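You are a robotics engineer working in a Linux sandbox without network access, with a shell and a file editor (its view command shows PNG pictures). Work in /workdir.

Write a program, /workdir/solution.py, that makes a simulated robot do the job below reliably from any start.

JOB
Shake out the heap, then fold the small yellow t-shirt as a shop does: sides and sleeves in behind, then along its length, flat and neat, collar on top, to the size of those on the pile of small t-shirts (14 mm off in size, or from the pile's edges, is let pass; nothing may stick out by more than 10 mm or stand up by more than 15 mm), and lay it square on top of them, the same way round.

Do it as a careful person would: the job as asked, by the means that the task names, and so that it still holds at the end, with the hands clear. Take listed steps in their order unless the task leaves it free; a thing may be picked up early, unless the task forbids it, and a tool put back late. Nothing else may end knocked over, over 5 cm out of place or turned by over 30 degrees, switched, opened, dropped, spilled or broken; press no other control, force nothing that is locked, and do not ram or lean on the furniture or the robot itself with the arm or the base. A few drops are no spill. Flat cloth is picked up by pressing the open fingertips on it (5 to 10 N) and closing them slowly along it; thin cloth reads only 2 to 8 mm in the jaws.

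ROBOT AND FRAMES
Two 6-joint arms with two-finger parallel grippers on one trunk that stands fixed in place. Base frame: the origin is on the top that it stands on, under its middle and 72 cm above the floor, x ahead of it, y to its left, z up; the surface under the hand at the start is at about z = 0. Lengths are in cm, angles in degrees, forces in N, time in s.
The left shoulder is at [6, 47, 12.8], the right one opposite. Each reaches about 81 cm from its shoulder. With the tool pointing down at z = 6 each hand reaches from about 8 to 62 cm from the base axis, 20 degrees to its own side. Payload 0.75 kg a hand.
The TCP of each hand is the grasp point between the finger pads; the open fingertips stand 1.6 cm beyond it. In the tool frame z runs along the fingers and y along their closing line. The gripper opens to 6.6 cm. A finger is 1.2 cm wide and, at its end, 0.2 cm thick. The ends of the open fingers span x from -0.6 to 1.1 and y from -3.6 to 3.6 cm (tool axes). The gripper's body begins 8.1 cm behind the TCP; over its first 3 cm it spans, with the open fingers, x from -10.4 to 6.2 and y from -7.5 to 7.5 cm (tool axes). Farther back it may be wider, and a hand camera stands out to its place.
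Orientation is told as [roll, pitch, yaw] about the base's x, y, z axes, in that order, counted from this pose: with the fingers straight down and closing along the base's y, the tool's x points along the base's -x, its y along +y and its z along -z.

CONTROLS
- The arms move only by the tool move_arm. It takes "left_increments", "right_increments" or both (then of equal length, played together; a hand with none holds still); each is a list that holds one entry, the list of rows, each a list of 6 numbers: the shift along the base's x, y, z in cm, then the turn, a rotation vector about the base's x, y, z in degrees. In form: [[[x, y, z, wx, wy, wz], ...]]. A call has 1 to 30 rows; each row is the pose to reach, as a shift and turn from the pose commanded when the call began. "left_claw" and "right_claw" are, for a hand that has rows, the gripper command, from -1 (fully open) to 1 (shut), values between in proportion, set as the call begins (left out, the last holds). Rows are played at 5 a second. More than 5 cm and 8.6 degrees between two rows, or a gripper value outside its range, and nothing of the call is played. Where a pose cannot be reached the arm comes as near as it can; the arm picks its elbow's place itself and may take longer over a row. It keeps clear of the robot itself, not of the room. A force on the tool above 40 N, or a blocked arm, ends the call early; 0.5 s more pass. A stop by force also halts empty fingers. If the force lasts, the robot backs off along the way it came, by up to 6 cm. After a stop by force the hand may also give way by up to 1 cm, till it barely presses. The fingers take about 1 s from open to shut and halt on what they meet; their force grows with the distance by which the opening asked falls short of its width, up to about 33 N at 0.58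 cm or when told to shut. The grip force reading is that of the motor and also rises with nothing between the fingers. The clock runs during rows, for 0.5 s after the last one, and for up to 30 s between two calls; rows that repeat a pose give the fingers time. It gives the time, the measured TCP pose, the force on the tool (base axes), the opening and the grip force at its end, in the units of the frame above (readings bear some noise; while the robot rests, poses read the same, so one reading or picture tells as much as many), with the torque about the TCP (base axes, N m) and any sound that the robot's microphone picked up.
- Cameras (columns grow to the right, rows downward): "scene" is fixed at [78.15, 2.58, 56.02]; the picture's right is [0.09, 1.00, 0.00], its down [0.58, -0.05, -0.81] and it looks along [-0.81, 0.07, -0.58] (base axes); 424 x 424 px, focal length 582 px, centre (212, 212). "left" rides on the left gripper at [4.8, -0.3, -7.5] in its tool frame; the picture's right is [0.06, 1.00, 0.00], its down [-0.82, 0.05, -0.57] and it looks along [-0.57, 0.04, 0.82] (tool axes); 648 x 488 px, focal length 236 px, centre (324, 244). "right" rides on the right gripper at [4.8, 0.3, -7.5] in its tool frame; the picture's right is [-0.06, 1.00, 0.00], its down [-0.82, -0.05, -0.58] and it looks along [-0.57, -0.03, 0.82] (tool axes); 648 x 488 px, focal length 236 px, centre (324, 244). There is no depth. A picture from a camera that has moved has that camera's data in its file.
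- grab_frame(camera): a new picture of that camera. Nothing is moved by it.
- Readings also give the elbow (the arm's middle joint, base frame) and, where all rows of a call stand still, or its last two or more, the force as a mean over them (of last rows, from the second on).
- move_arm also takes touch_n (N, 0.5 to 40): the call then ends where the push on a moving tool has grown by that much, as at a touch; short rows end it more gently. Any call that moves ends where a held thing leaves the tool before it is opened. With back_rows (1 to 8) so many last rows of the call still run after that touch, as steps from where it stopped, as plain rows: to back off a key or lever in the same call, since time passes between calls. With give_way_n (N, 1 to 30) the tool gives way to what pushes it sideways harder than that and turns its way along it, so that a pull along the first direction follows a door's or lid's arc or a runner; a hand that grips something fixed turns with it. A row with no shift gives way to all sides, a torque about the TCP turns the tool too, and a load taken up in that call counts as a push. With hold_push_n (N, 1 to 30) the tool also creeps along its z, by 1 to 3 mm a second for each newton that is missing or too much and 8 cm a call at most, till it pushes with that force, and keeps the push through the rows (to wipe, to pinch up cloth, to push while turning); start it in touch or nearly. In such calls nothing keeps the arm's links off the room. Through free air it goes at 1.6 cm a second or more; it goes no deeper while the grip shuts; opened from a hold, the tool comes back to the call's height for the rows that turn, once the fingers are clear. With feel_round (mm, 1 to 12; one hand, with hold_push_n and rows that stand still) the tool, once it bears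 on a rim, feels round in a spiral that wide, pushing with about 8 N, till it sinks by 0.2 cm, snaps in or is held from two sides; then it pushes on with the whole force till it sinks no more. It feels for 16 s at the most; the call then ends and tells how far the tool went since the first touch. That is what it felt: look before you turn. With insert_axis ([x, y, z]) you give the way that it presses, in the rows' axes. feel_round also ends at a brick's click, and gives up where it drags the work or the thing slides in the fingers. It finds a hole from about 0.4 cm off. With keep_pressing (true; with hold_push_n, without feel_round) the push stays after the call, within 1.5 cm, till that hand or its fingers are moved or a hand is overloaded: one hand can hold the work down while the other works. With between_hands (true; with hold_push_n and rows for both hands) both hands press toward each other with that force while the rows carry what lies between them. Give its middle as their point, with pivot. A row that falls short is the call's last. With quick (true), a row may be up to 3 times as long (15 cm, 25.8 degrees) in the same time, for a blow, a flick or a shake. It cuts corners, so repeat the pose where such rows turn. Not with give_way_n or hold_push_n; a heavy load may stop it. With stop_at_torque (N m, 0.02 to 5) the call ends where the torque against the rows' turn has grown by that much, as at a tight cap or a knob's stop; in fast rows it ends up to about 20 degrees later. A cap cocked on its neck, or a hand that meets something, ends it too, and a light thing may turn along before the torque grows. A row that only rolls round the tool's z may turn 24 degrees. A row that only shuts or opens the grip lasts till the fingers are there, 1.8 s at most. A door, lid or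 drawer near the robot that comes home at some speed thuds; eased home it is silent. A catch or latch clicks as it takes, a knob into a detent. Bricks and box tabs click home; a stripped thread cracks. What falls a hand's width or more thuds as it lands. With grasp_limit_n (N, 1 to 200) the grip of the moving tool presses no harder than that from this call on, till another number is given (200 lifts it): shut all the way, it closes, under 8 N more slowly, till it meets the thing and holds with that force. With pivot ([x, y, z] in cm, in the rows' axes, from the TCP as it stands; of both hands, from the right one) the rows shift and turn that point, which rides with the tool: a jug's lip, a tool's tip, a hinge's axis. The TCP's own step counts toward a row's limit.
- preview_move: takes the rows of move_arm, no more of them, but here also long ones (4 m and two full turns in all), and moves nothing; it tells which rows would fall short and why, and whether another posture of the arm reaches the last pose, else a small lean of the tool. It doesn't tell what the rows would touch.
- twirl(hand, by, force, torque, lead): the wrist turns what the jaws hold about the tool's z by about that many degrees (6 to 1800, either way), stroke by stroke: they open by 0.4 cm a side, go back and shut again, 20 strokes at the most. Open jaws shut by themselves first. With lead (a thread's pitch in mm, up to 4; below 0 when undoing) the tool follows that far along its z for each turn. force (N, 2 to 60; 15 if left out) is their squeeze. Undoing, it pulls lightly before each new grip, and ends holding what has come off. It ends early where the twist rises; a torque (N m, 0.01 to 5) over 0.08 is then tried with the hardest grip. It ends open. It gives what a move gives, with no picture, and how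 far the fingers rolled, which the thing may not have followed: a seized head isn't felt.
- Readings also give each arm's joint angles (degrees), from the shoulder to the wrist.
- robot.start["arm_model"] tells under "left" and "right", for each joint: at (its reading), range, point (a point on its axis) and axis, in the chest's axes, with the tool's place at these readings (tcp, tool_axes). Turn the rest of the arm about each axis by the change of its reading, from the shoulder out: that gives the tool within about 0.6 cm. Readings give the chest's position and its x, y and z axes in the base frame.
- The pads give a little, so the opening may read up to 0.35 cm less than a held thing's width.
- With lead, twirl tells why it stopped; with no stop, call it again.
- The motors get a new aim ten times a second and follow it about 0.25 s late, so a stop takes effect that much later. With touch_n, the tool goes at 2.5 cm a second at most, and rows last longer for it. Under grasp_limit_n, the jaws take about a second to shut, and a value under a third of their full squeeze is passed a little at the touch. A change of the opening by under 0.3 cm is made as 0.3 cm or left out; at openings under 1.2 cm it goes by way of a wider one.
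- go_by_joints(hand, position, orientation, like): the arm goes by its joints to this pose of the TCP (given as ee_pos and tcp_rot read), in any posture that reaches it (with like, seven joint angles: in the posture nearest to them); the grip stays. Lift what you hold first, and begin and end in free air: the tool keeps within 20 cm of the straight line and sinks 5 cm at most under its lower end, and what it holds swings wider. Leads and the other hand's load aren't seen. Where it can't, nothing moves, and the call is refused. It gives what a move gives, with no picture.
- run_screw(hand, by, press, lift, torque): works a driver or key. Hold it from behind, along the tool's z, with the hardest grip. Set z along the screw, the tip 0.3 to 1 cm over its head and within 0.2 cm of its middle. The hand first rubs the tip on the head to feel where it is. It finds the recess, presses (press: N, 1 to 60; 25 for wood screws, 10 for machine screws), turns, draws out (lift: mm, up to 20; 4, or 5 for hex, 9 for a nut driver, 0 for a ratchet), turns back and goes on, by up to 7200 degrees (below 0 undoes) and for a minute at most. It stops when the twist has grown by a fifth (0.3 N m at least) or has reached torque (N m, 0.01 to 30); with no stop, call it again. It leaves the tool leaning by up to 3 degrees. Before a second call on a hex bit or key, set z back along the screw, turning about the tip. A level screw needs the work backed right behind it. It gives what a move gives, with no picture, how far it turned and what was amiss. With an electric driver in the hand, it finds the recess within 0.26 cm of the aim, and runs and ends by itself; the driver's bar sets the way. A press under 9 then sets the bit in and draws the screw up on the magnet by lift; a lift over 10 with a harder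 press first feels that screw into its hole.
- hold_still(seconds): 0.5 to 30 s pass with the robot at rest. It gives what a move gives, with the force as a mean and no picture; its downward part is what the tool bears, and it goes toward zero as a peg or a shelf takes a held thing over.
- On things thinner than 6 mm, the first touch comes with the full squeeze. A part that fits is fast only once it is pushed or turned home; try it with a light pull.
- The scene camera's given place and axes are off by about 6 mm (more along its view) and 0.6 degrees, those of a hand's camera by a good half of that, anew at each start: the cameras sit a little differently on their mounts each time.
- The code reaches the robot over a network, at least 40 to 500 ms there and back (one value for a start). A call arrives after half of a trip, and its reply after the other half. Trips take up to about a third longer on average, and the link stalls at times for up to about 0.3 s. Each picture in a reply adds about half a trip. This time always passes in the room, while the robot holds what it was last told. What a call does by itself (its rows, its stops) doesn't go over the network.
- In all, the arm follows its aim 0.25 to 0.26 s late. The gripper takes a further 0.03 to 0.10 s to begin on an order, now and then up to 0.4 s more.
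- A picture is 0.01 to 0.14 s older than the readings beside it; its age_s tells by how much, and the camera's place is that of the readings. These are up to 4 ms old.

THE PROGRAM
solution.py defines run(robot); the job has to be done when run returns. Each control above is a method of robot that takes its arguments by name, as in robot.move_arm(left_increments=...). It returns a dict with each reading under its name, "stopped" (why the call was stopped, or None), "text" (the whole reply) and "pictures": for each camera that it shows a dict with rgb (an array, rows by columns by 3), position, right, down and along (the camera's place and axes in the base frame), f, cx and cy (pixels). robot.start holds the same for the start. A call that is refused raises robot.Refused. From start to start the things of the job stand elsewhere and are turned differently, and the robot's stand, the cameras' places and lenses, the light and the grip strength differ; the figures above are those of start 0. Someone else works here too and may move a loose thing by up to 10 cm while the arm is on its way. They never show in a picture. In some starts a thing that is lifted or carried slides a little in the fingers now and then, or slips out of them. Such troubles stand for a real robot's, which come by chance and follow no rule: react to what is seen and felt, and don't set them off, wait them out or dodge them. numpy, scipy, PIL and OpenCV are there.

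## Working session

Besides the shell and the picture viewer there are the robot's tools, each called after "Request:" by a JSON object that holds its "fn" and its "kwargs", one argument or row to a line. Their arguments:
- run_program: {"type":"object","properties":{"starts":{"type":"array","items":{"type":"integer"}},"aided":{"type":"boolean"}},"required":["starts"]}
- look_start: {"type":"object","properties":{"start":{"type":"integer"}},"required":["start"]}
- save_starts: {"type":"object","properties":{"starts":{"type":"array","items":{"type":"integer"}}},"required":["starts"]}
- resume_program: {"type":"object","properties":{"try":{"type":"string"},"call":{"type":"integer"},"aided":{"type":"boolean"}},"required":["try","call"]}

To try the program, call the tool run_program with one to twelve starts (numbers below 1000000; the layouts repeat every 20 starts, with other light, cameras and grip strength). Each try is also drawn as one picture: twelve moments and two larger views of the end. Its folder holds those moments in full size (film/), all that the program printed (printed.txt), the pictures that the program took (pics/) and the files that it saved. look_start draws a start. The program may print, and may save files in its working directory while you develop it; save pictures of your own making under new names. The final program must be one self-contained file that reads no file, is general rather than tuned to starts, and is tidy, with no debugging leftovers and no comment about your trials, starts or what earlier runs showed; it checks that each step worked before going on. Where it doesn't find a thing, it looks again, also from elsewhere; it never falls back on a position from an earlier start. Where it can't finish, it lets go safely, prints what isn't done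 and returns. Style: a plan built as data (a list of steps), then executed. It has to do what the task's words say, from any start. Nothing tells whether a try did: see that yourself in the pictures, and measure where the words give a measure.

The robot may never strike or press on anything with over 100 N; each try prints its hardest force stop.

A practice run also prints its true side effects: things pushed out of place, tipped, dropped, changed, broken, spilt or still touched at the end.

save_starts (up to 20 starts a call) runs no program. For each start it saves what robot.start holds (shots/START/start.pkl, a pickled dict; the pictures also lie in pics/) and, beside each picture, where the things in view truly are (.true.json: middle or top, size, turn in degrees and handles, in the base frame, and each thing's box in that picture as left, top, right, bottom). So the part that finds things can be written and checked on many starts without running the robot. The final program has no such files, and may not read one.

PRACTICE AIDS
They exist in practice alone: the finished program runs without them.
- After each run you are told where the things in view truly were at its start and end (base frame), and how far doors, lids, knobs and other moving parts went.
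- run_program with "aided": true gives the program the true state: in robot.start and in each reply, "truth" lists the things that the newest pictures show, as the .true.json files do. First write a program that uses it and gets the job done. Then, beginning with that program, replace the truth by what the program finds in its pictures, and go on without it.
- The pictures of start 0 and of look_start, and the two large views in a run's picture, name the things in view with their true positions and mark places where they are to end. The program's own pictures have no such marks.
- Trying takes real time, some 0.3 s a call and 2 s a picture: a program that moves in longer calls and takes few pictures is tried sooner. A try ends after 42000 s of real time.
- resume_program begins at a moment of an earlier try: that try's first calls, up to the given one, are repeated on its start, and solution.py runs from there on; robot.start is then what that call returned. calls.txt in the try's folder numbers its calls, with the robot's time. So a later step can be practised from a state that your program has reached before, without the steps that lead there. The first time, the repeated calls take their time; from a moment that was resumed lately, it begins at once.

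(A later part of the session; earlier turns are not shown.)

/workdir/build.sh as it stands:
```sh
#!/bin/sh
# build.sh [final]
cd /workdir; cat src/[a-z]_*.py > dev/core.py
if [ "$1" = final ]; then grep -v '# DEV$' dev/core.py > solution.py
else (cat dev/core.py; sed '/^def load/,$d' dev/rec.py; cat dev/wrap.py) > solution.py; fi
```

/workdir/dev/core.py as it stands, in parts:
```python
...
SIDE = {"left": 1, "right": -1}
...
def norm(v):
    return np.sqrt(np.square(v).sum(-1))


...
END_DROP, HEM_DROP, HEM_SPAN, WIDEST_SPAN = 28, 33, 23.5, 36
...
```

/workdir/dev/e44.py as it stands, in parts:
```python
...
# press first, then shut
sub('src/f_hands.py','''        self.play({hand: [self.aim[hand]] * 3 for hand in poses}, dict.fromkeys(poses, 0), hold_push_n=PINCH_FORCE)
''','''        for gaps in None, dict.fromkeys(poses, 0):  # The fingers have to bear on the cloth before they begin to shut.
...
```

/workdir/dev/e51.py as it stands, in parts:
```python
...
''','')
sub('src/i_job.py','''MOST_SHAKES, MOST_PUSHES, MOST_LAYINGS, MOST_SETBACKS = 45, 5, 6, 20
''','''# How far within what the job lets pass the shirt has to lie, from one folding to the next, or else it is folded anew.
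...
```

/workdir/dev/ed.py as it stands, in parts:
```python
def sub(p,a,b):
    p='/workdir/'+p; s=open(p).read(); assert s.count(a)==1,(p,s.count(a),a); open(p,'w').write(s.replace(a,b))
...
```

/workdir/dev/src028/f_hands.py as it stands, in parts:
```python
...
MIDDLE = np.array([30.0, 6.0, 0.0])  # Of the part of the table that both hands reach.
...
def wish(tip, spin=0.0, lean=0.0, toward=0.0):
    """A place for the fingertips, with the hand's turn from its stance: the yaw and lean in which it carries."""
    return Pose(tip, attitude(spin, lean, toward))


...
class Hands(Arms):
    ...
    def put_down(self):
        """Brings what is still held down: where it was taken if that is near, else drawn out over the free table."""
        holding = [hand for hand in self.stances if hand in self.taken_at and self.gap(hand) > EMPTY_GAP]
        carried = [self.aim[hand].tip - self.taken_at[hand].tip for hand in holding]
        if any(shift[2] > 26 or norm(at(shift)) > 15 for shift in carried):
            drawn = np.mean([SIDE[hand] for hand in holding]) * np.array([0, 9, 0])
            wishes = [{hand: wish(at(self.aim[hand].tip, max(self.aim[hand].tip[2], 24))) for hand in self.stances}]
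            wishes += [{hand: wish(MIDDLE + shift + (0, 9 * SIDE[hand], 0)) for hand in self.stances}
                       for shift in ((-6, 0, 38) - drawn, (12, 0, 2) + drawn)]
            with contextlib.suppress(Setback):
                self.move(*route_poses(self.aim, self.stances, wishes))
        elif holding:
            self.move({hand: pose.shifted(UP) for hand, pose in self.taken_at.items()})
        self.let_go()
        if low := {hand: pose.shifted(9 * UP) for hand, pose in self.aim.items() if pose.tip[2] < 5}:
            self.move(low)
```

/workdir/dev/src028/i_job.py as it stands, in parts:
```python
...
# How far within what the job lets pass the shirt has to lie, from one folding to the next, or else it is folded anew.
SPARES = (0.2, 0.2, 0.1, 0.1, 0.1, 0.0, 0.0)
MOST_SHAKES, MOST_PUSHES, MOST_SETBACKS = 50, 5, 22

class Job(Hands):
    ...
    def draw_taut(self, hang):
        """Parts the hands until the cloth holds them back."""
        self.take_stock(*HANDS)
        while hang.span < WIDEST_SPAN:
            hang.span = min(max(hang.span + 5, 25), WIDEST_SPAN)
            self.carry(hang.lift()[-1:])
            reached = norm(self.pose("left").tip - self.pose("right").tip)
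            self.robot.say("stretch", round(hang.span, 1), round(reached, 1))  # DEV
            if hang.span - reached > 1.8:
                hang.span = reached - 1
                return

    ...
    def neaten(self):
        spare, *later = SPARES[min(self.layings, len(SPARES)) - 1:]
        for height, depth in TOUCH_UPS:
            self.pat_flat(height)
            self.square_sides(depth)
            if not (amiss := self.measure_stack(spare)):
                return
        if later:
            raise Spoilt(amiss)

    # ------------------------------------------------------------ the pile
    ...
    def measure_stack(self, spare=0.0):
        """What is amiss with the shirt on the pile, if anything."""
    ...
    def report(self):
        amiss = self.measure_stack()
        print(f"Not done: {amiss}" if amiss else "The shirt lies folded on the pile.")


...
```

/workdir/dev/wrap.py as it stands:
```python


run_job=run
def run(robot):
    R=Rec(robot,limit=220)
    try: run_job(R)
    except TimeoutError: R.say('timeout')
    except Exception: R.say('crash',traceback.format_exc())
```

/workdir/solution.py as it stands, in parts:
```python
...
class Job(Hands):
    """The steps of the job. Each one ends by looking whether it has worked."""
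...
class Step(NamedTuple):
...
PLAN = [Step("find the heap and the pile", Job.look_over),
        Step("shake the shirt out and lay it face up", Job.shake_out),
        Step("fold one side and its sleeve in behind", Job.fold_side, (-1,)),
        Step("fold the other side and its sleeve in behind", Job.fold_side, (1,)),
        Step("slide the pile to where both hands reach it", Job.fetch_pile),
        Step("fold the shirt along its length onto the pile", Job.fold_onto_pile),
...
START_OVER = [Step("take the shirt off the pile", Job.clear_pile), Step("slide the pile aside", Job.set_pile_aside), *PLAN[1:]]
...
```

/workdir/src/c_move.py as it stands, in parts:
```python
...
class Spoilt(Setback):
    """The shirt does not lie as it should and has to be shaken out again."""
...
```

```bash
cd /workdir/dev && python3 - <<'EOF'
from ed import *
sub('src/i_job.py','hang.span = min(max(hang.span + 5, 25), WIDEST_SPAN)','hang.span = min(hang.span + 5, WIDEST_SPAN)')
sub('src/f_hands.py','''            drawn = np.mean([SIDE[hand] for hand in holding]) * np.array([0, 9, 0])
''','''            half = np.array([0, min(norm(self.aim["left"].tip - self.aim["right"].tip) / 2, 9), 0])
            drawn = np.mean([SIDE[hand] for hand in holding]) * half
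''')
sub('src/f_hands.py','wish(MIDDLE + shift + (0, 9 * SIDE[hand], 0))','wish(MIDDLE + shift + SIDE[hand] * half)')
sub('src/i_job.py','''        spare, *later = SPARES[min(self.layings, len(SPARES)) - 1:]
''','''        spare = SPARES[min(self.layings, len(SPARES)) - 1]
''')
sub('src/i_job.py','''        if later:
            raise Spoilt(amiss)
''','''        self.reject(amiss)

    def reject(self, amiss):
        """Has the shirt folded anew, unless that has been done often enough."""
        if self.layings < len(SPARES):
            raise Spoilt(amiss)
''')
sub('src/i_job.py','''        amiss = self.measure_stack()
        print(''','''        if amiss := self.measure_stack():
            self.reject(amiss)
        print(''')
sub('src/i_job.py','SPARES = (0.2, 0.2, 0.1, 0.1, 0.1, 0.0, 0.0)','SPARES = (0.2, 0.2, 0.1, 0.1, 0.1, 0.1, 0.0, 0.0)')
sub('src/i_job.py','MOST_SHAKES, MOST_PUSHES, MOST_SETBACKS = 50, 5, 22','MOST_SHAKES, MOST_PUSHES, MOST_SETBACKS = 70, 5, 26')
EOF
grep -n "def clear_pile" -A12 ../src/i_job.py; cd ..; for r in runs/028_*; do echo -n "$r "; ls $r/pics | grep -c scene.png; done; cat dev/fake.py | head -70
```

```text
348:    def clear_pile(self):
349-        """Takes the shirt away if it has come to lie on the pile or against it."""
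350-        self.stacked = None
351-        for _ in range(3):
352-            self.cloth = self.survey()
353-            if not (self.pile.beyond(self.cloth.patch.outline) < 0.5).any():
354-                with contextlib.suppress(Setback):
355-                    return self.find_pile()
356-            self.draw_in(self.cloth)
357-        raise Setback("the shirt is still on the pile")
358-
359-    def measure_stack(self, spare=0.0):
360-        """What is amiss with the shirt on the pile, if anything."""
runs/028_start280 3
runs/028_start281 2
runs/028_start283 20
runs/028_start284 2
runs/028_start287 3
runs/028_start288 2
runs/028_start289 2
runs/028_start290 12
runs/028_start294 6
runs/028_start295 6
runs/028_start296 2
runs/028_start299 3
"""Kinematic stand-in with a paper shirt: only for catching crashes, reach and row limits."""
import pickle, numpy as np, sys, os, importlib.util, json, glob, cv2
from scipy.spatial.transform import Rotation as Rot
import core
from core import at,norm,unit,heading,azimuth,Frame,UP
class Fake:
    class Refused(Exception): pass
    def __init__(s,n):
        s.start=pickle.load(open(f'/workdir/shots/{n%20}/start.pkl','rb')); s.T={}; s.rng=np.random.default_rng(n)
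        for f in glob.glob(f'/workdir/shots/{n%20}/pics/*.true.json'):
            for t in json.load(open(f))['things']: s.T[t['name']]=t
        s.start['truth']=list(s.T.values()); s.st=dict(s.start); s.k=0; s.X=None; s.held={}; s.top=0; s.up=1
        g=np.array([(a,d) for a in np.arange(-21,21,.3) for d in np.arange(0,36,.3) if cv2.pointPolygonTest(np.float32(core.PATTERN),(a,d),True)>=.2])
        H,C=core.HEM_CORNER,core.CUFF_TOP
        s.U=np.r_[[(-H[0],H[1]),H,C,(-C[0],C[1]),core.NAPE],g]
        s.fl=np.array([norm(s.U-(a,7.8))<1 for a in(-4.4,0,4.4)]); s.start['pictures']={c:s.grab_frame(c)['pictures'][c] for c in s.start['pictures']}
    def truth(s):
        if s.X is not None: s.T['small yellow t-shirt']=dict(s.T['small yellow t-shirt'],own_corners=s.X[:4].round(1).tolist(),neck=s.X[4].round(1).tolist())
        return list(s.T.values())
    def tip(s,h):
        M=Rot.from_euler('xyz',s.st[h+'_tcp_rot'],degrees=True).as_matrix(); return np.array(s.st[h+'_ee_pos'])-1.6*M[:,2],M
    def grab_frame(s,camera):
        p=dict(s.start['pictures'][camera])
        if camera!='scene':
            t,M=s.tip(camera); M0=Rot.from_euler('xyz',s.start[camera+'_tcp_rot'],degrees=True).as_matrix(); D=M@M0.T
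            p['position']=s.st[camera+'_ee_pos']+D@np.subtract(p['position'],s.start[camera+'_ee_pos'])
            for k in('right','down','along'): p[k]=D@p[k]
        im=np.zeros_like(p['rgb']); im[:]=(170,115,70); ax=np.array([p['right'],p['down'],p['along']]).T
        def dots(X,col):
            L=(X-p['position'])@ax; L=L[L[:,2]>2]
            for l in L: cv2.circle(im,(int(16*(p['cx']-.5+p['f']*l[0]/l[2])),int(16*(p['cy']-.5+p['f']*l[1]/l[2]))),int(16*.25*p['f']/l[2]),col,-1,shift=4)
        w=s.T['folded white t-shirt']; u=w['yaw']+90; F=Frame(at(w['centre'],3.5)+7.8*heading(u)+.5*heading(u+90),u); k=(abs(s.U[:,0])<8)&(s.U[:,1]<17.6)
        dots(F.point(s.U[k]),(215,212,208))
        q=norm((s.U-(0,0))/(5.2,5.5)); dots(F.point(s.U[(q>.7)&(q<.95)]),(185,182,180))
        for f,c in zip(s.fl,((215,70,60),(130,80,170),(215,70,60))): dots(F.point(s.U[f]),c)
        X=s.X
        if X is None:
            c=np.array(s.T['small yellow t-shirt']['own_corners'])[[0,2,3]]; X=np.array([at(c[0]+a*(c[1]-c[0])+b*(c[2]-c[0]),.3) for a in np.arange(0,1,.012) for b in np.arange(0,1-a,.012)])
        up=s.up
        if len(s.held)==2 and s.top>30 and s.X is not None:
            l,r=s.tip('left')[0],s.tip('right')[0]; X=(l+r)/2+np.outer(s.U[:,0],unit(l-r))+np.outer(s.U[:,1]-34,UP)
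            up=(norm(s.held['left']-s.X[0])<norm(s.held['left']-s.X[1]))==((p['position']-l)@np.cross(l-r,UP)>0)
        dots(X,(190,165,70))
        if s.X is not None and up:
            for f,c in zip(s.fl,((215,90,60),(130,90,140),(215,90,60))): dots(X[f],c)
        p['rgb']=im; return {'pictures':{camera:p},'text':'taken','truth':s.truth()}
    def drop(s):
        A=np.array(list(s.held.values())); B=np.array([at(s.tip(h)[0]) for h in s.held])
        if s.top>26 and len(A)==2:
            U=s.U[[2,3]][::s.rng.choice([1,-1])] if s.X is None else s.U[[norm(s.X-a).argmin() for a in A]]
            e=unit(U[0]-U[1]); q=s.U-U.mean(0); E=unit(B[0]-B[1]); N=np.cross(E,UP); N*=np.sign(N@([29,4,0]-B.mean(0))); d=q@[e[1],-e[0]]
            s.X=B.mean(0)+np.outer(q@e,E)+np.outer(abs(d) if s.X is None else d*np.sign(d.mean()),N)+.3*UP
            s.up=np.cross(s.X[4]-s.X[0],s.X[1]-s.X[0])[2]<0
        elif s.X is None: pass
        elif len(A)==1: s.X=(s.X-s.X.mean(0))*[1,1,0]+B[0]-(9,0,-.3)
        elif s.top>17.5:
            e=unit(A[0]-A[1]); q=s.X-A.mean(0); E=unit(B[0]-B[1]); s.X=B.mean(0)+np.outer(q@e,E)+np.outer(abs(q@np.cross(e,UP)),np.cross(E,UP))+5*UP; s.up=1
        elif len(A)==2 and norm(A[0]-A[1])>24:
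            e=unit(A[0]-A[1]); n=np.cross(e,UP); q=s.X-A.mean(0); d=q@n; E=unit(B[0]-B[1]); s.X=B.mean(0)+np.outer(q@e,E)+np.outer(abs(d)*np.sign(d.mean()),np.cross(E,UP))+.3*UP
        elif norm(A-B).max()>5 and norm(B-at(s.X.mean(0))).min()<norm(A-at(s.X.mean(0))).max()+3:
            for a,b in zip(A,B):
                e=unit(a-b); d=(s.X-(a+b)/2)@e; k=(d>0)&((norm(s.X-a)<14)|(norm(a-b)>26)); s.X=s.X-np.outer(2*d*k,e)
        s.held={}; s.top=0
    def move_arm(s,**k):
        s.st=dict(s.st); s.k+=1
        if any(k.get(h+'_claw',1)<1 for h in s.held): s.drop()
        for h in('left','right'):
            if h+'_increments' not in k: continue
            rows=np.array(k[h+'_increments'][0]); assert 1<=len(rows)<=30; q=3 if k.get('quick') else 1
            a=np.r_[np.zeros((1,6)),rows]; assert np.linalg.norm(np.diff(a[:,:3],axis=0),axis=1).max()<=5*q,'step'
```

```bash
cd /workdir && ./build.sh && cat >> solution.py <<'EOF'

_report, _seen = Job.report, []
def forced_report(job):
    if not _seen:
        _seen.append(1); job.measure_stack(); raise Spoilt("forced for the test")
    _report(job)
PLAN[-1] = START_OVER[-1] = Step("look the finished pile over", forced_report)
SPARES = (-0.5,) * 3
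EOF
python3 -c "import solution"
```

```text
(no output)
```

Request:
{"fn": "run_program", "kwargs": {
  "starts": [304,314],
  "aided": true
}}

```text
start 304: the program ran to its end; ended at 554 s after 367 calls; force stops 0; side effects: none; picture: runs/029_start304/film.png
truly, at the start (base frame, cm): small yellow t-shirt middle [40.7, 2.1, 2.1], its own corners (two of the hem, then the upper outer ends) [[49.9, -1.6, 0.2], [47.2, 2.8, 2.2], [45.9, 13.3, 0.3], [32.8, -3.9, 0.1]], the middle of its top edge [41.2, 11.3, 0.8], 26% lying open; folded white t-shirt middle [27.2, -47.7, 3.0], turned -84.0 degrees; folded pink t-shirt middle [27.5, -47.9, 1.0], turned -85.0 degrees
truly, at the end (base frame, cm): small yellow t-shirt middle [27.6, -45.7, 5.3], its own corners (two of the hem, then the upper outer ends) [[35.2, -42.4, 4.6], [33.8, -46.3, 4.3], [30.8, -44.3, 5.3], [30.9, -44.2, 6.0]], the middle of its top edge [36.6, -44.4, 4.3], 28% lying open
truly, parts that move: lowest towel arm turns from 0 (shut) to 122 (open) degrees: 42 at the start, 42 to 42 on the way, 42 at the end
Could not look the finished pile over: forced for the test
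The shirt lies folded on the pile.

start 314: the program ran to its end; ended at 604 s after 340 calls; force stops 0; side effects: none; picture: runs/029_start314/film.png
truly, at the start (base frame, cm): small yellow t-shirt middle [35.6, 7.1, 2.1], its own corners (two of the hem, then the upper outer ends) [[42.0, -0.6, 0.2], [41.7, 4.6, 2.2], [45.5, 14.4, 0.3], [25.8, 5.5, 0.1]], the middle of its top edge [40.4, 14.8, 0.8], 27% lying open; glass cloth middle [74.2, 21.5, 16.1], its own corners [[80.5, 31.3, 5.9], [66.7, 13.7, 5.7], [67.9, 12.6, 6.0], [82.0, 29.5, 6.0]], 13% lying open; lowest towel arm middle [76.5, 24.4, 26.0], turned to 42.0 degrees (shut 0.0, open 122.0); folded white t-shirt middle [36.5, -41.6, 3.0], turned -73.0 degrees; folded pink t-shirt middle [36.8, -41.8, 1.0], turned -74.0 degrees
truly, at the end (base frame, cm): small yellow t-shirt middle [37.7, -40.2, 5.3], its own corners (two of the hem, then the upper outer ends) [[43.5, -36.0, 4.5], [43.1, -42.2, 4.4], [39.5, -40.0, 4.8], [40.6, -37.7, 4.6]], the middle of its top edge [46.8, -38.3, 4.1], 29% lying open
truly, parts that move: lowest towel arm turns from 0 (shut) to 122 (open) degrees: 42 at the start, 42 to 42 on the way, 42 at the end; top towel arm turns from 0 (shut) to 122 (open) degrees: 12 at the start, 12 to 12 on the way, 12 at the end; second towel arm turns from 0 (shut) to 122 (open) degrees: 77 at the start, 77 to 77 on the way, 77 at the end
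Could not shake the shirt out and lay it face up: stopped in row 3 (left hand): the held thing left the tool; the commanded pose is now the measured one
Could not look the finished pile over: forced for the test
The shirt lies folded on the pile.
```

View /workdir/runs/029_start304/film.png

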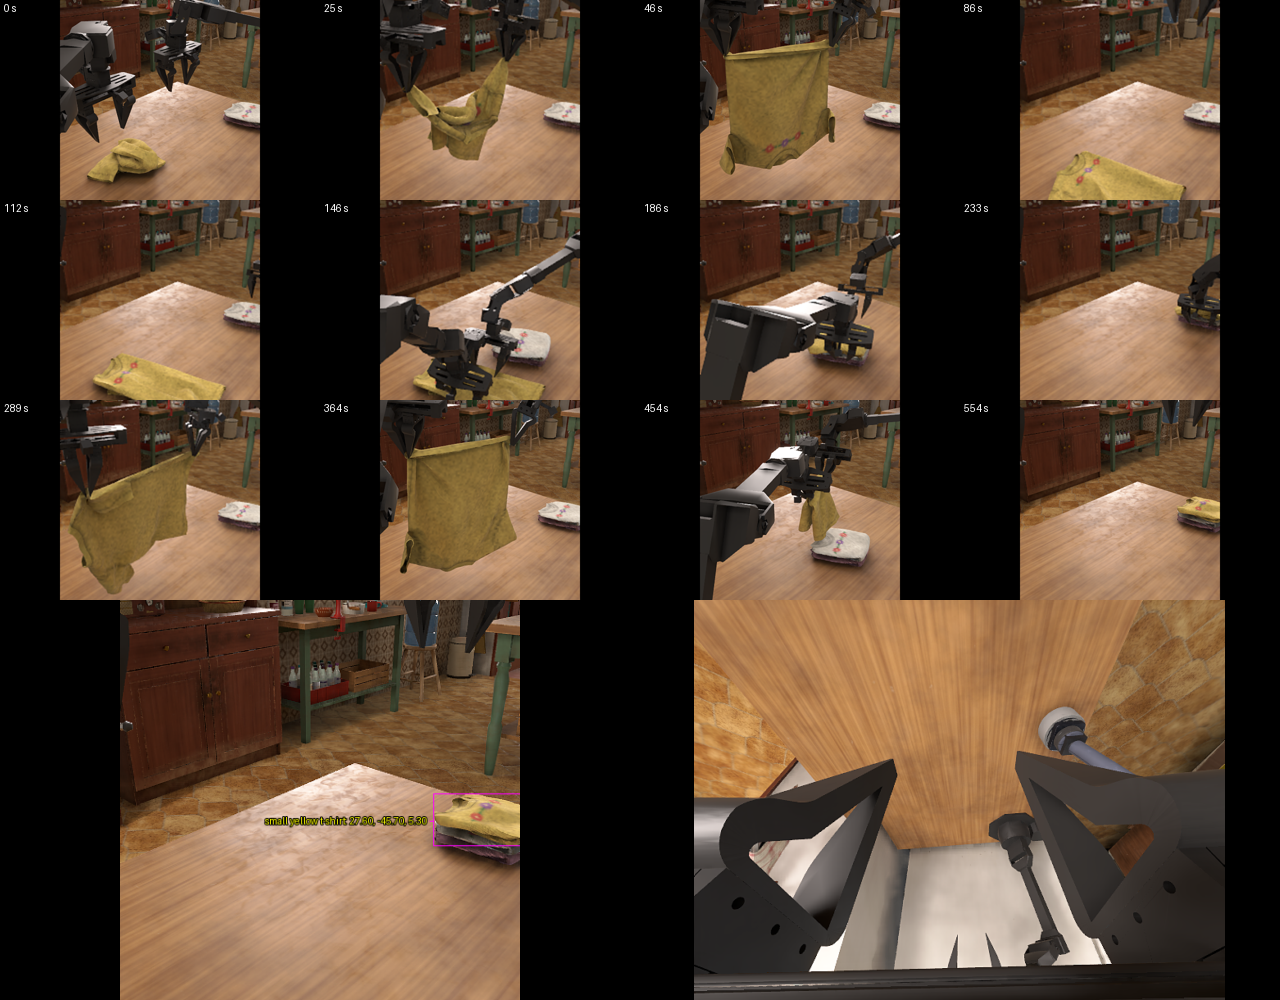

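```bash
cd /workdir; for n in 304 314; do echo == $n; grep '>>' runs/029_start$n/trace.txt | grep -v ' aim \| cal ' | cut -c6-170; done
```

```text
== 304
pile [ 28.1 -47.4] 6 [([27.2, -47.7], 6), ([27.5, -47.9], 5)]
state 0.19 0.25 False None 343
stretch 23.8 23.0
stretch 28.8 28.4
stretch 33.8 33.4
stretch 36 35.9
did (ends) 36
state 0.53 0.67 False None -1
facing False [30.  6.  0.] 70
did swap
state 0.47 0.73 False None 91
did hem
state 0.76 0.94 True True 19
folded -1
edges [46.3  7.2  0. ] 14 0.94 0.78 [[-7.7, -7.6, -7.5, -7.5, -7.7], [15.9, 15.6, 13.7, 13.2, 13.1]] 2.1
folded 1
edges [45.8  8.8  0. ] 17 0.98 0.8 [[-8.0, -7.9, -7.8, -7.8, -7.8], [8.6, 8.7, 8.0, 7.8, 7.6]] 2.4
pile [ 28.1 -47.4] 6 [([27.2, -47.7], 6), ([27.5, -47.9], 5)]
push right [ 22.6 -20.5] 16 arc [1.0, 27.5, 10.0, 0.0]
pile [ 24.2 -19.9] 18 [([23.6, -20.3], 17), ([24.0, -20.3], 16)]
push right [ 30.1 -17.9] 18 arc [0.0, 6.25, 0.0, 0.0]
pile [ 29.7 -17.5] 22 [([29.0, -17.9], 22), ([29.1, -18.1], 20)]
pinched [0.6, 0.78] {'left': (np.float64(-72.84778926217099), 20), 'right': (np.float64(-72.84778926217099), -20)} 11.4
laid [([0.0, 0.1, 0.1], 0.58), ([-0.3, 0.1, 0.2], 0.76)]
laid [([0.0, 0.1, 0.2], 0.58), ([-0.1, -0.1, 0.5], 0.76)]
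laid [([0.0, 0.0, 0.0], 0.58), ([-0.0, 0.0, 0.1], 0.76)]
folded length 0.3 34.5 15.7
box [[0.9, 0.0, -0.1, 1.4], [0.1, -0.1, -0.5, 1.1]] [1.3 1.4 0.6 0.7] [6.  6.7] 1 top 7.0 []
pile [ 29.7 -17.5] 23 [([29.1, -17.9], 22), ([29.2, -18.1], 20)]
push right [ 30.6 -27.3] -12 arc [3.0, 10.0, -35.0, 0.0]
pile [ 30.2 -27. ] -14 [([29.5, -27.3], -14), ([29.5, -27.1], -14)]
push right [ 29.8 -46.9] 11 arc [3.0, 20.0, 25.0, 0.0]
pile [ 29.9 -46.3] 11 [([29.0, -46.5], 8), ([29.0, -46.2], 9)]
box [[0.6, 0.2, 0.2, 1.3], [-0.1, -0.1, -0.4, 1.3]] [1.5 1.3 0.7 0.7] [6.1 6.7] 0 top 7.1 ['is 15 mm off in size']
setback look the  forced for the test
did draw
pile [ 29.9 -46.2] 9 [([29.0, -46.5], 8), ([29.0, -46.2], 9)]
state 0.14 0.22 False None 44
stretch 17.2 17.0
stretch 22.2 21.8
stretch 27.2 26.9
stretch 32.2 30.1
did (ends) 29.1
state 0.58 0.83 False None 84
facing False [30.  6.  0.] 70
did swap
state 0.35 0.71 False None 89
did hem
state 0.39 0.75 False None 19
stretch 34.6 34.8
stretch 36 36.1
did (ends) 36
state 0.51 0.64 False None 64
facing True [30.  6.  0.] 70
did hem
state 0.75 0.95 True True 12
folded -1
edges [46.5  6.8  0. ] 13 0.98 0.84 [[-7.5, -7.6, -7.5, -7.7, -7.7], [16.7, 18.5, 17.1, 13.3, 13.0]] 2.2
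folded 1
edges [45.8  8.3  0. ] 16 0.98 0.87 [[-8.0, -7.8, -7.7, -7.8, -7.6], [7.9, 7.8, 7.5, 7.5, 8.0]] 2.9
pile [ 29.9 -46.2] 9 [([29.0, -46.5], 8), ([29.0, -46.2], 9)]
push right [ 24.5 -19.3] 14 arc [1.0, 27.5, 5.0, 0.0]
pile [ 25.6 -19.1] 14 [([24.9, -19.5], 14), ([25.0, -19.6], 13)]
push right [ 30.4 -17.6] 19 arc [0.0, 5.0, 5.0, 0.0]
pile [ 29.9 -17.3] 21 [([29.2, -17.7], 21), ([29.3, -17.8], 20)]
pinched [0.66, 0.66] {'left': (np.float64(-74.27313923594309), 20), 'right': (np.float64(-74.27313923594309), -20)} 11.1
laid [([-0.1, 0.0, -0.4], 0.65), ([-0.5, 0.2, 0.1], 0.65)]
laid [([-0.2, 0.2, 0.6], 0.65), ([0.0, -0.2, 0.4], 0.65)]
laid [([0.0, 0.0, 0.0], 0.65), ([0.2, -0.0, 0.2], 0.65)]
folded length -0.2 34.6 15.0
box [[-0.2, 0.8, 0.4, -0.1], [-0.7, 0.4, 0.1, -0.3]] [0.6 0.8 0.6 0.9] [6.  6.9] 1 top 7.4 []
pile [ 29.9 -17.2] 22 [([29.2, -17.7], 21), ([29.3, -17.8], 20)]
push right [ 30.9 -29.5] -13 arc [3.0, 12.5, -35.0, 0.0]
pile [ 30.4 -28.7] -14 [([29.5, -29.0], -15), ([29.5, -29.0], -16)]
push right [ 29.1 -46.1] 6 arc [3.0, 17.5, 20.0, 0.0]
pile [ 29.6 -45.2] 4 [([28.7, -45.5], 3), ([28.6, -45.5], 2)]
box [[-0.4, 0.9, 0.6, 0.2], [-0.8, 0.5, 0.2, -0.2]] [0.8 0.9 0.5 0.9] [5.9 6.8] 0 top 7.4 []
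== 314
pile [ 36.5 -41.4] 17 [([36.5, -41.6], 17), ([36.8, -41.8], 16)]
state 0.18 0.25 False None 120
stretch 23.5 23.0
stretch 28.5 28.5
stretch 33.5 33.7
stretch 36 36.2
did (ends) 36
state 0.53 0.7 False None -1
setback shake the stopped in row 3 (left hand): the held thing left the tool; the commanded pose is now the measured one
state 0.57 0.68 False None 357
facing False [30.  6.  0.] 90
did swap
state 0.47 0.71 False None 94
did hem
state 0.69 0.93 True True 9
folded -1
edges [46.6  6.1  0. ] 11 0.95 0.82 [[-7.4, -7.6, -7.6, -7.5, -7.6], [17.6, 19.3, 15.8, 13.1, 12.9]] 2.8
folded 1
edges [45.9  7.7  0. ] 14 0.98 0.81 [[-7.9, -8.0, -8.0, -7.4, -7.6], [7.9, 7.9, 7.7, 8.2, 8.8]] 3.1
pile [ 36.5 -41.4] 17 [([36.5, -41.6], 17), ([36.8, -41.8], 16)]
push right [ 30.1 -16. ] 12 arc [1.0, 26.25, -5.0, 0.0]
pile [ 31.6 -16.1] 12 [([31.6, -16.2], 12), ([32.0, -16.3], 11)]
pinched [0.65, 0.43] {'left': (np.float64(-76.23825916059367), 20), 'right': (np.float64(-76.23825916059367), -20)} 11.7
laid [([-0.1, 0.0, -0.5], 0.65), ([-0.2, 0.1, -0.2], 0.43)]
laid [([-0.2, -0.0, 0.8], 0.65), ([-0.2, -0.0, 0.6], 0.43)]
laid [([0.0, 0.1, 0.2], 0.65), ([0.1, 0.1, 0.3], 0.43)]
folded length 0.3 34.6 15.4
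box [[-0.3, 0.7, 0.1, 0.7], [-0.5, 0.3, -0.2, 0.7]] [0.8 0.7 0.5 1.2] [6.4 7.2] 0 top 7.3 []
pile [ 31.6 -16.1] 12 [([31.6, -16.2], 12), ([32.0, -16.3], 11)]
push right [ 37.  -41.8] 12 arc [3.0, 26.25, 0.0, 0.0]
pile [ 37.  -40.7] 10 [([37.0, -40.7], 10), ([37.5, -40.5], 9)]
box [[-0.2, 0.7, 0.0, 0.6], [-0.6, 0.2, -0.2, 0.8]] [0.6 0.8 0.4 1.2] [6.5 7.2] -1 top 7.3 []
setback look the  forced for the test
did draw
pile [ 37.1 -40.5] 10 [([37.0, -40.7], 10), ([37.5, -40.5], 9)]
state 0.18 0.23 False None 129
stretch 20.5 20.5
stretch 25.5 24.9
stretch 30.5 29.5
stretch 35.5 33.8
stretch 36 34.1
did (ends) 33.1
state 0.41 0.58 False None 297
facing True [30.  6.  0.] 90
did hem
state 0.49 0.82 False None 31
stretch 36 35.7
did (ends) 36
state 0.46 0.73 False None 0
facing True [30.  6.  0.] 90
did hem
state 0.67 0.94 True True 13
folded -1
edges [45.9  7.   0. ] 13 0.96 0.79 [[-7.7, -7.6, -7.4, -7.4, -7.6], [16.4, 17.3, 16.6, 13.2, 12.9]] 3.3
folded 1
edges [45.4  8.6  0. ] 16 0.99 0.9 [[-7.8, -7.8, -7.6, -7.7, -7.7], [7.8, 7.6, 7.6, 7.3, 7.5]] 3.1
pile [ 37.1 -40.5] 9 [([37.0, -40.7], 10), ([37.5, -40.5], 9)]
push right [ 31.2 -17.5] 19 arc [1.0, 23.75, 10.0, 0.0]
pile [ 32.9 -17.6] 19 [([32.9, -17.7], 19), ([33.3, -17.5], 19)]
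pinched [0.61, 0.58] {'left': (np.float64(-74.4239591579714), 20), 'right': (np.float64(-74.4239591579714), -20)} 11.3
laid [([-0.2, 0.1, -0.5], 0.61), ([-0.3, 0.3, -0.2], 0.58)]
laid [([-0.2, 0.2, 0.8], 0.61), ([-0.5, -0.1, 0.7], 0.58)]
laid [([0.1, -0.0, 0.1], 0.61), ([0.2, -0.2, 0.3], 0.58)]
folded length -0.3 34.7 14.9
box [[0.6, 0.2, -0.1, 1.3], [-0.5, -0.1, -0.5, 0.9]] [1.2 1.3 0.5 1.1] [6.2 7.1] 6 top 7.2 []
pile [ 32.9 -17.6] 18 [([33.0, -17.7], 19), ([33.4, -17.5], 19)]
push right [ 36.1 -41.1] 13 arc [3.0, 23.75, -5.0, -8.0]
pile [ 38.  -39.9] 12 [([38.1, -40.1], 11), ([38.6, -39.8], 11)]
box [[0.3, 0.2, -0.1, 1.3], [-0.5, -0.0, -0.5, 0.9]] [1.2 1.3 0.5 1.1] [6.2 7.1] 5 top 7.2 []
```

```bash
cd /workdir && ./build.sh final && cp solution.py dev/final030.py && rm -rf dev/src030 && cp -r src dev/src030 && diff dev/final028.py solution.py; grep -n -i -E 'truth|DEV|open\(|pickle|\.say' solution.py; python3 -m pyflakes solution.py 2>/dev/null; python3 -c "import solution"
```

```text
1017c1017,1018
<             drawn = np.mean([SIDE[hand] for hand in holding]) * np.array([0, 9, 0])
---
>             half = np.array([0, min(norm(self.aim["left"].tip - self.aim["right"].tip) / 2, 9), 0])
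>             drawn = np.mean([SIDE[hand] for hand in holding]) * half
1019c1020
<             wishes += [{hand: wish(MIDDLE + shift + (0, 9 * SIDE[hand], 0)) for hand in self.stances}
---
>             wishes += [{hand: wish(MIDDLE + shift + SIDE[hand] * half) for hand in self.stances}
1298,1299c1299,1300
< SPARES = (0.2, 0.2, 0.1, 0.1, 0.1, 0.0, 0.0)
< MOST_SHAKES, MOST_PUSHES, MOST_SETBACKS = 50, 5, 22
---
> SPARES = (0.2, 0.2, 0.1, 0.1, 0.1, 0.1, 0.0, 0.0)
> MOST_SHAKES, MOST_PUSHES, MOST_SETBACKS = 70, 5, 26
1434c1435
<             hang.span = min(max(hang.span + 5, 25), WIDEST_SPAN)
---
>             hang.span = min(hang.span + 5, WIDEST_SPAN)
1547c1548
<         spare, *later = SPARES[min(self.layings, len(SPARES)) - 1:]
---
>         spare = SPARES[min(self.layings, len(SPARES)) - 1]
1553c1554,1558
<         if later:
---
>         self.reject(amiss)
> 
>     def reject(self, amiss):
>         """Has the shirt folded anew, unless that has been done often enough."""
>         if self.layings < len(SPARES):
1638c1643,1644
<         amiss = self.measure_stack()
---
>         if amiss := self.measure_stack():
>             self.reject(amiss)
```

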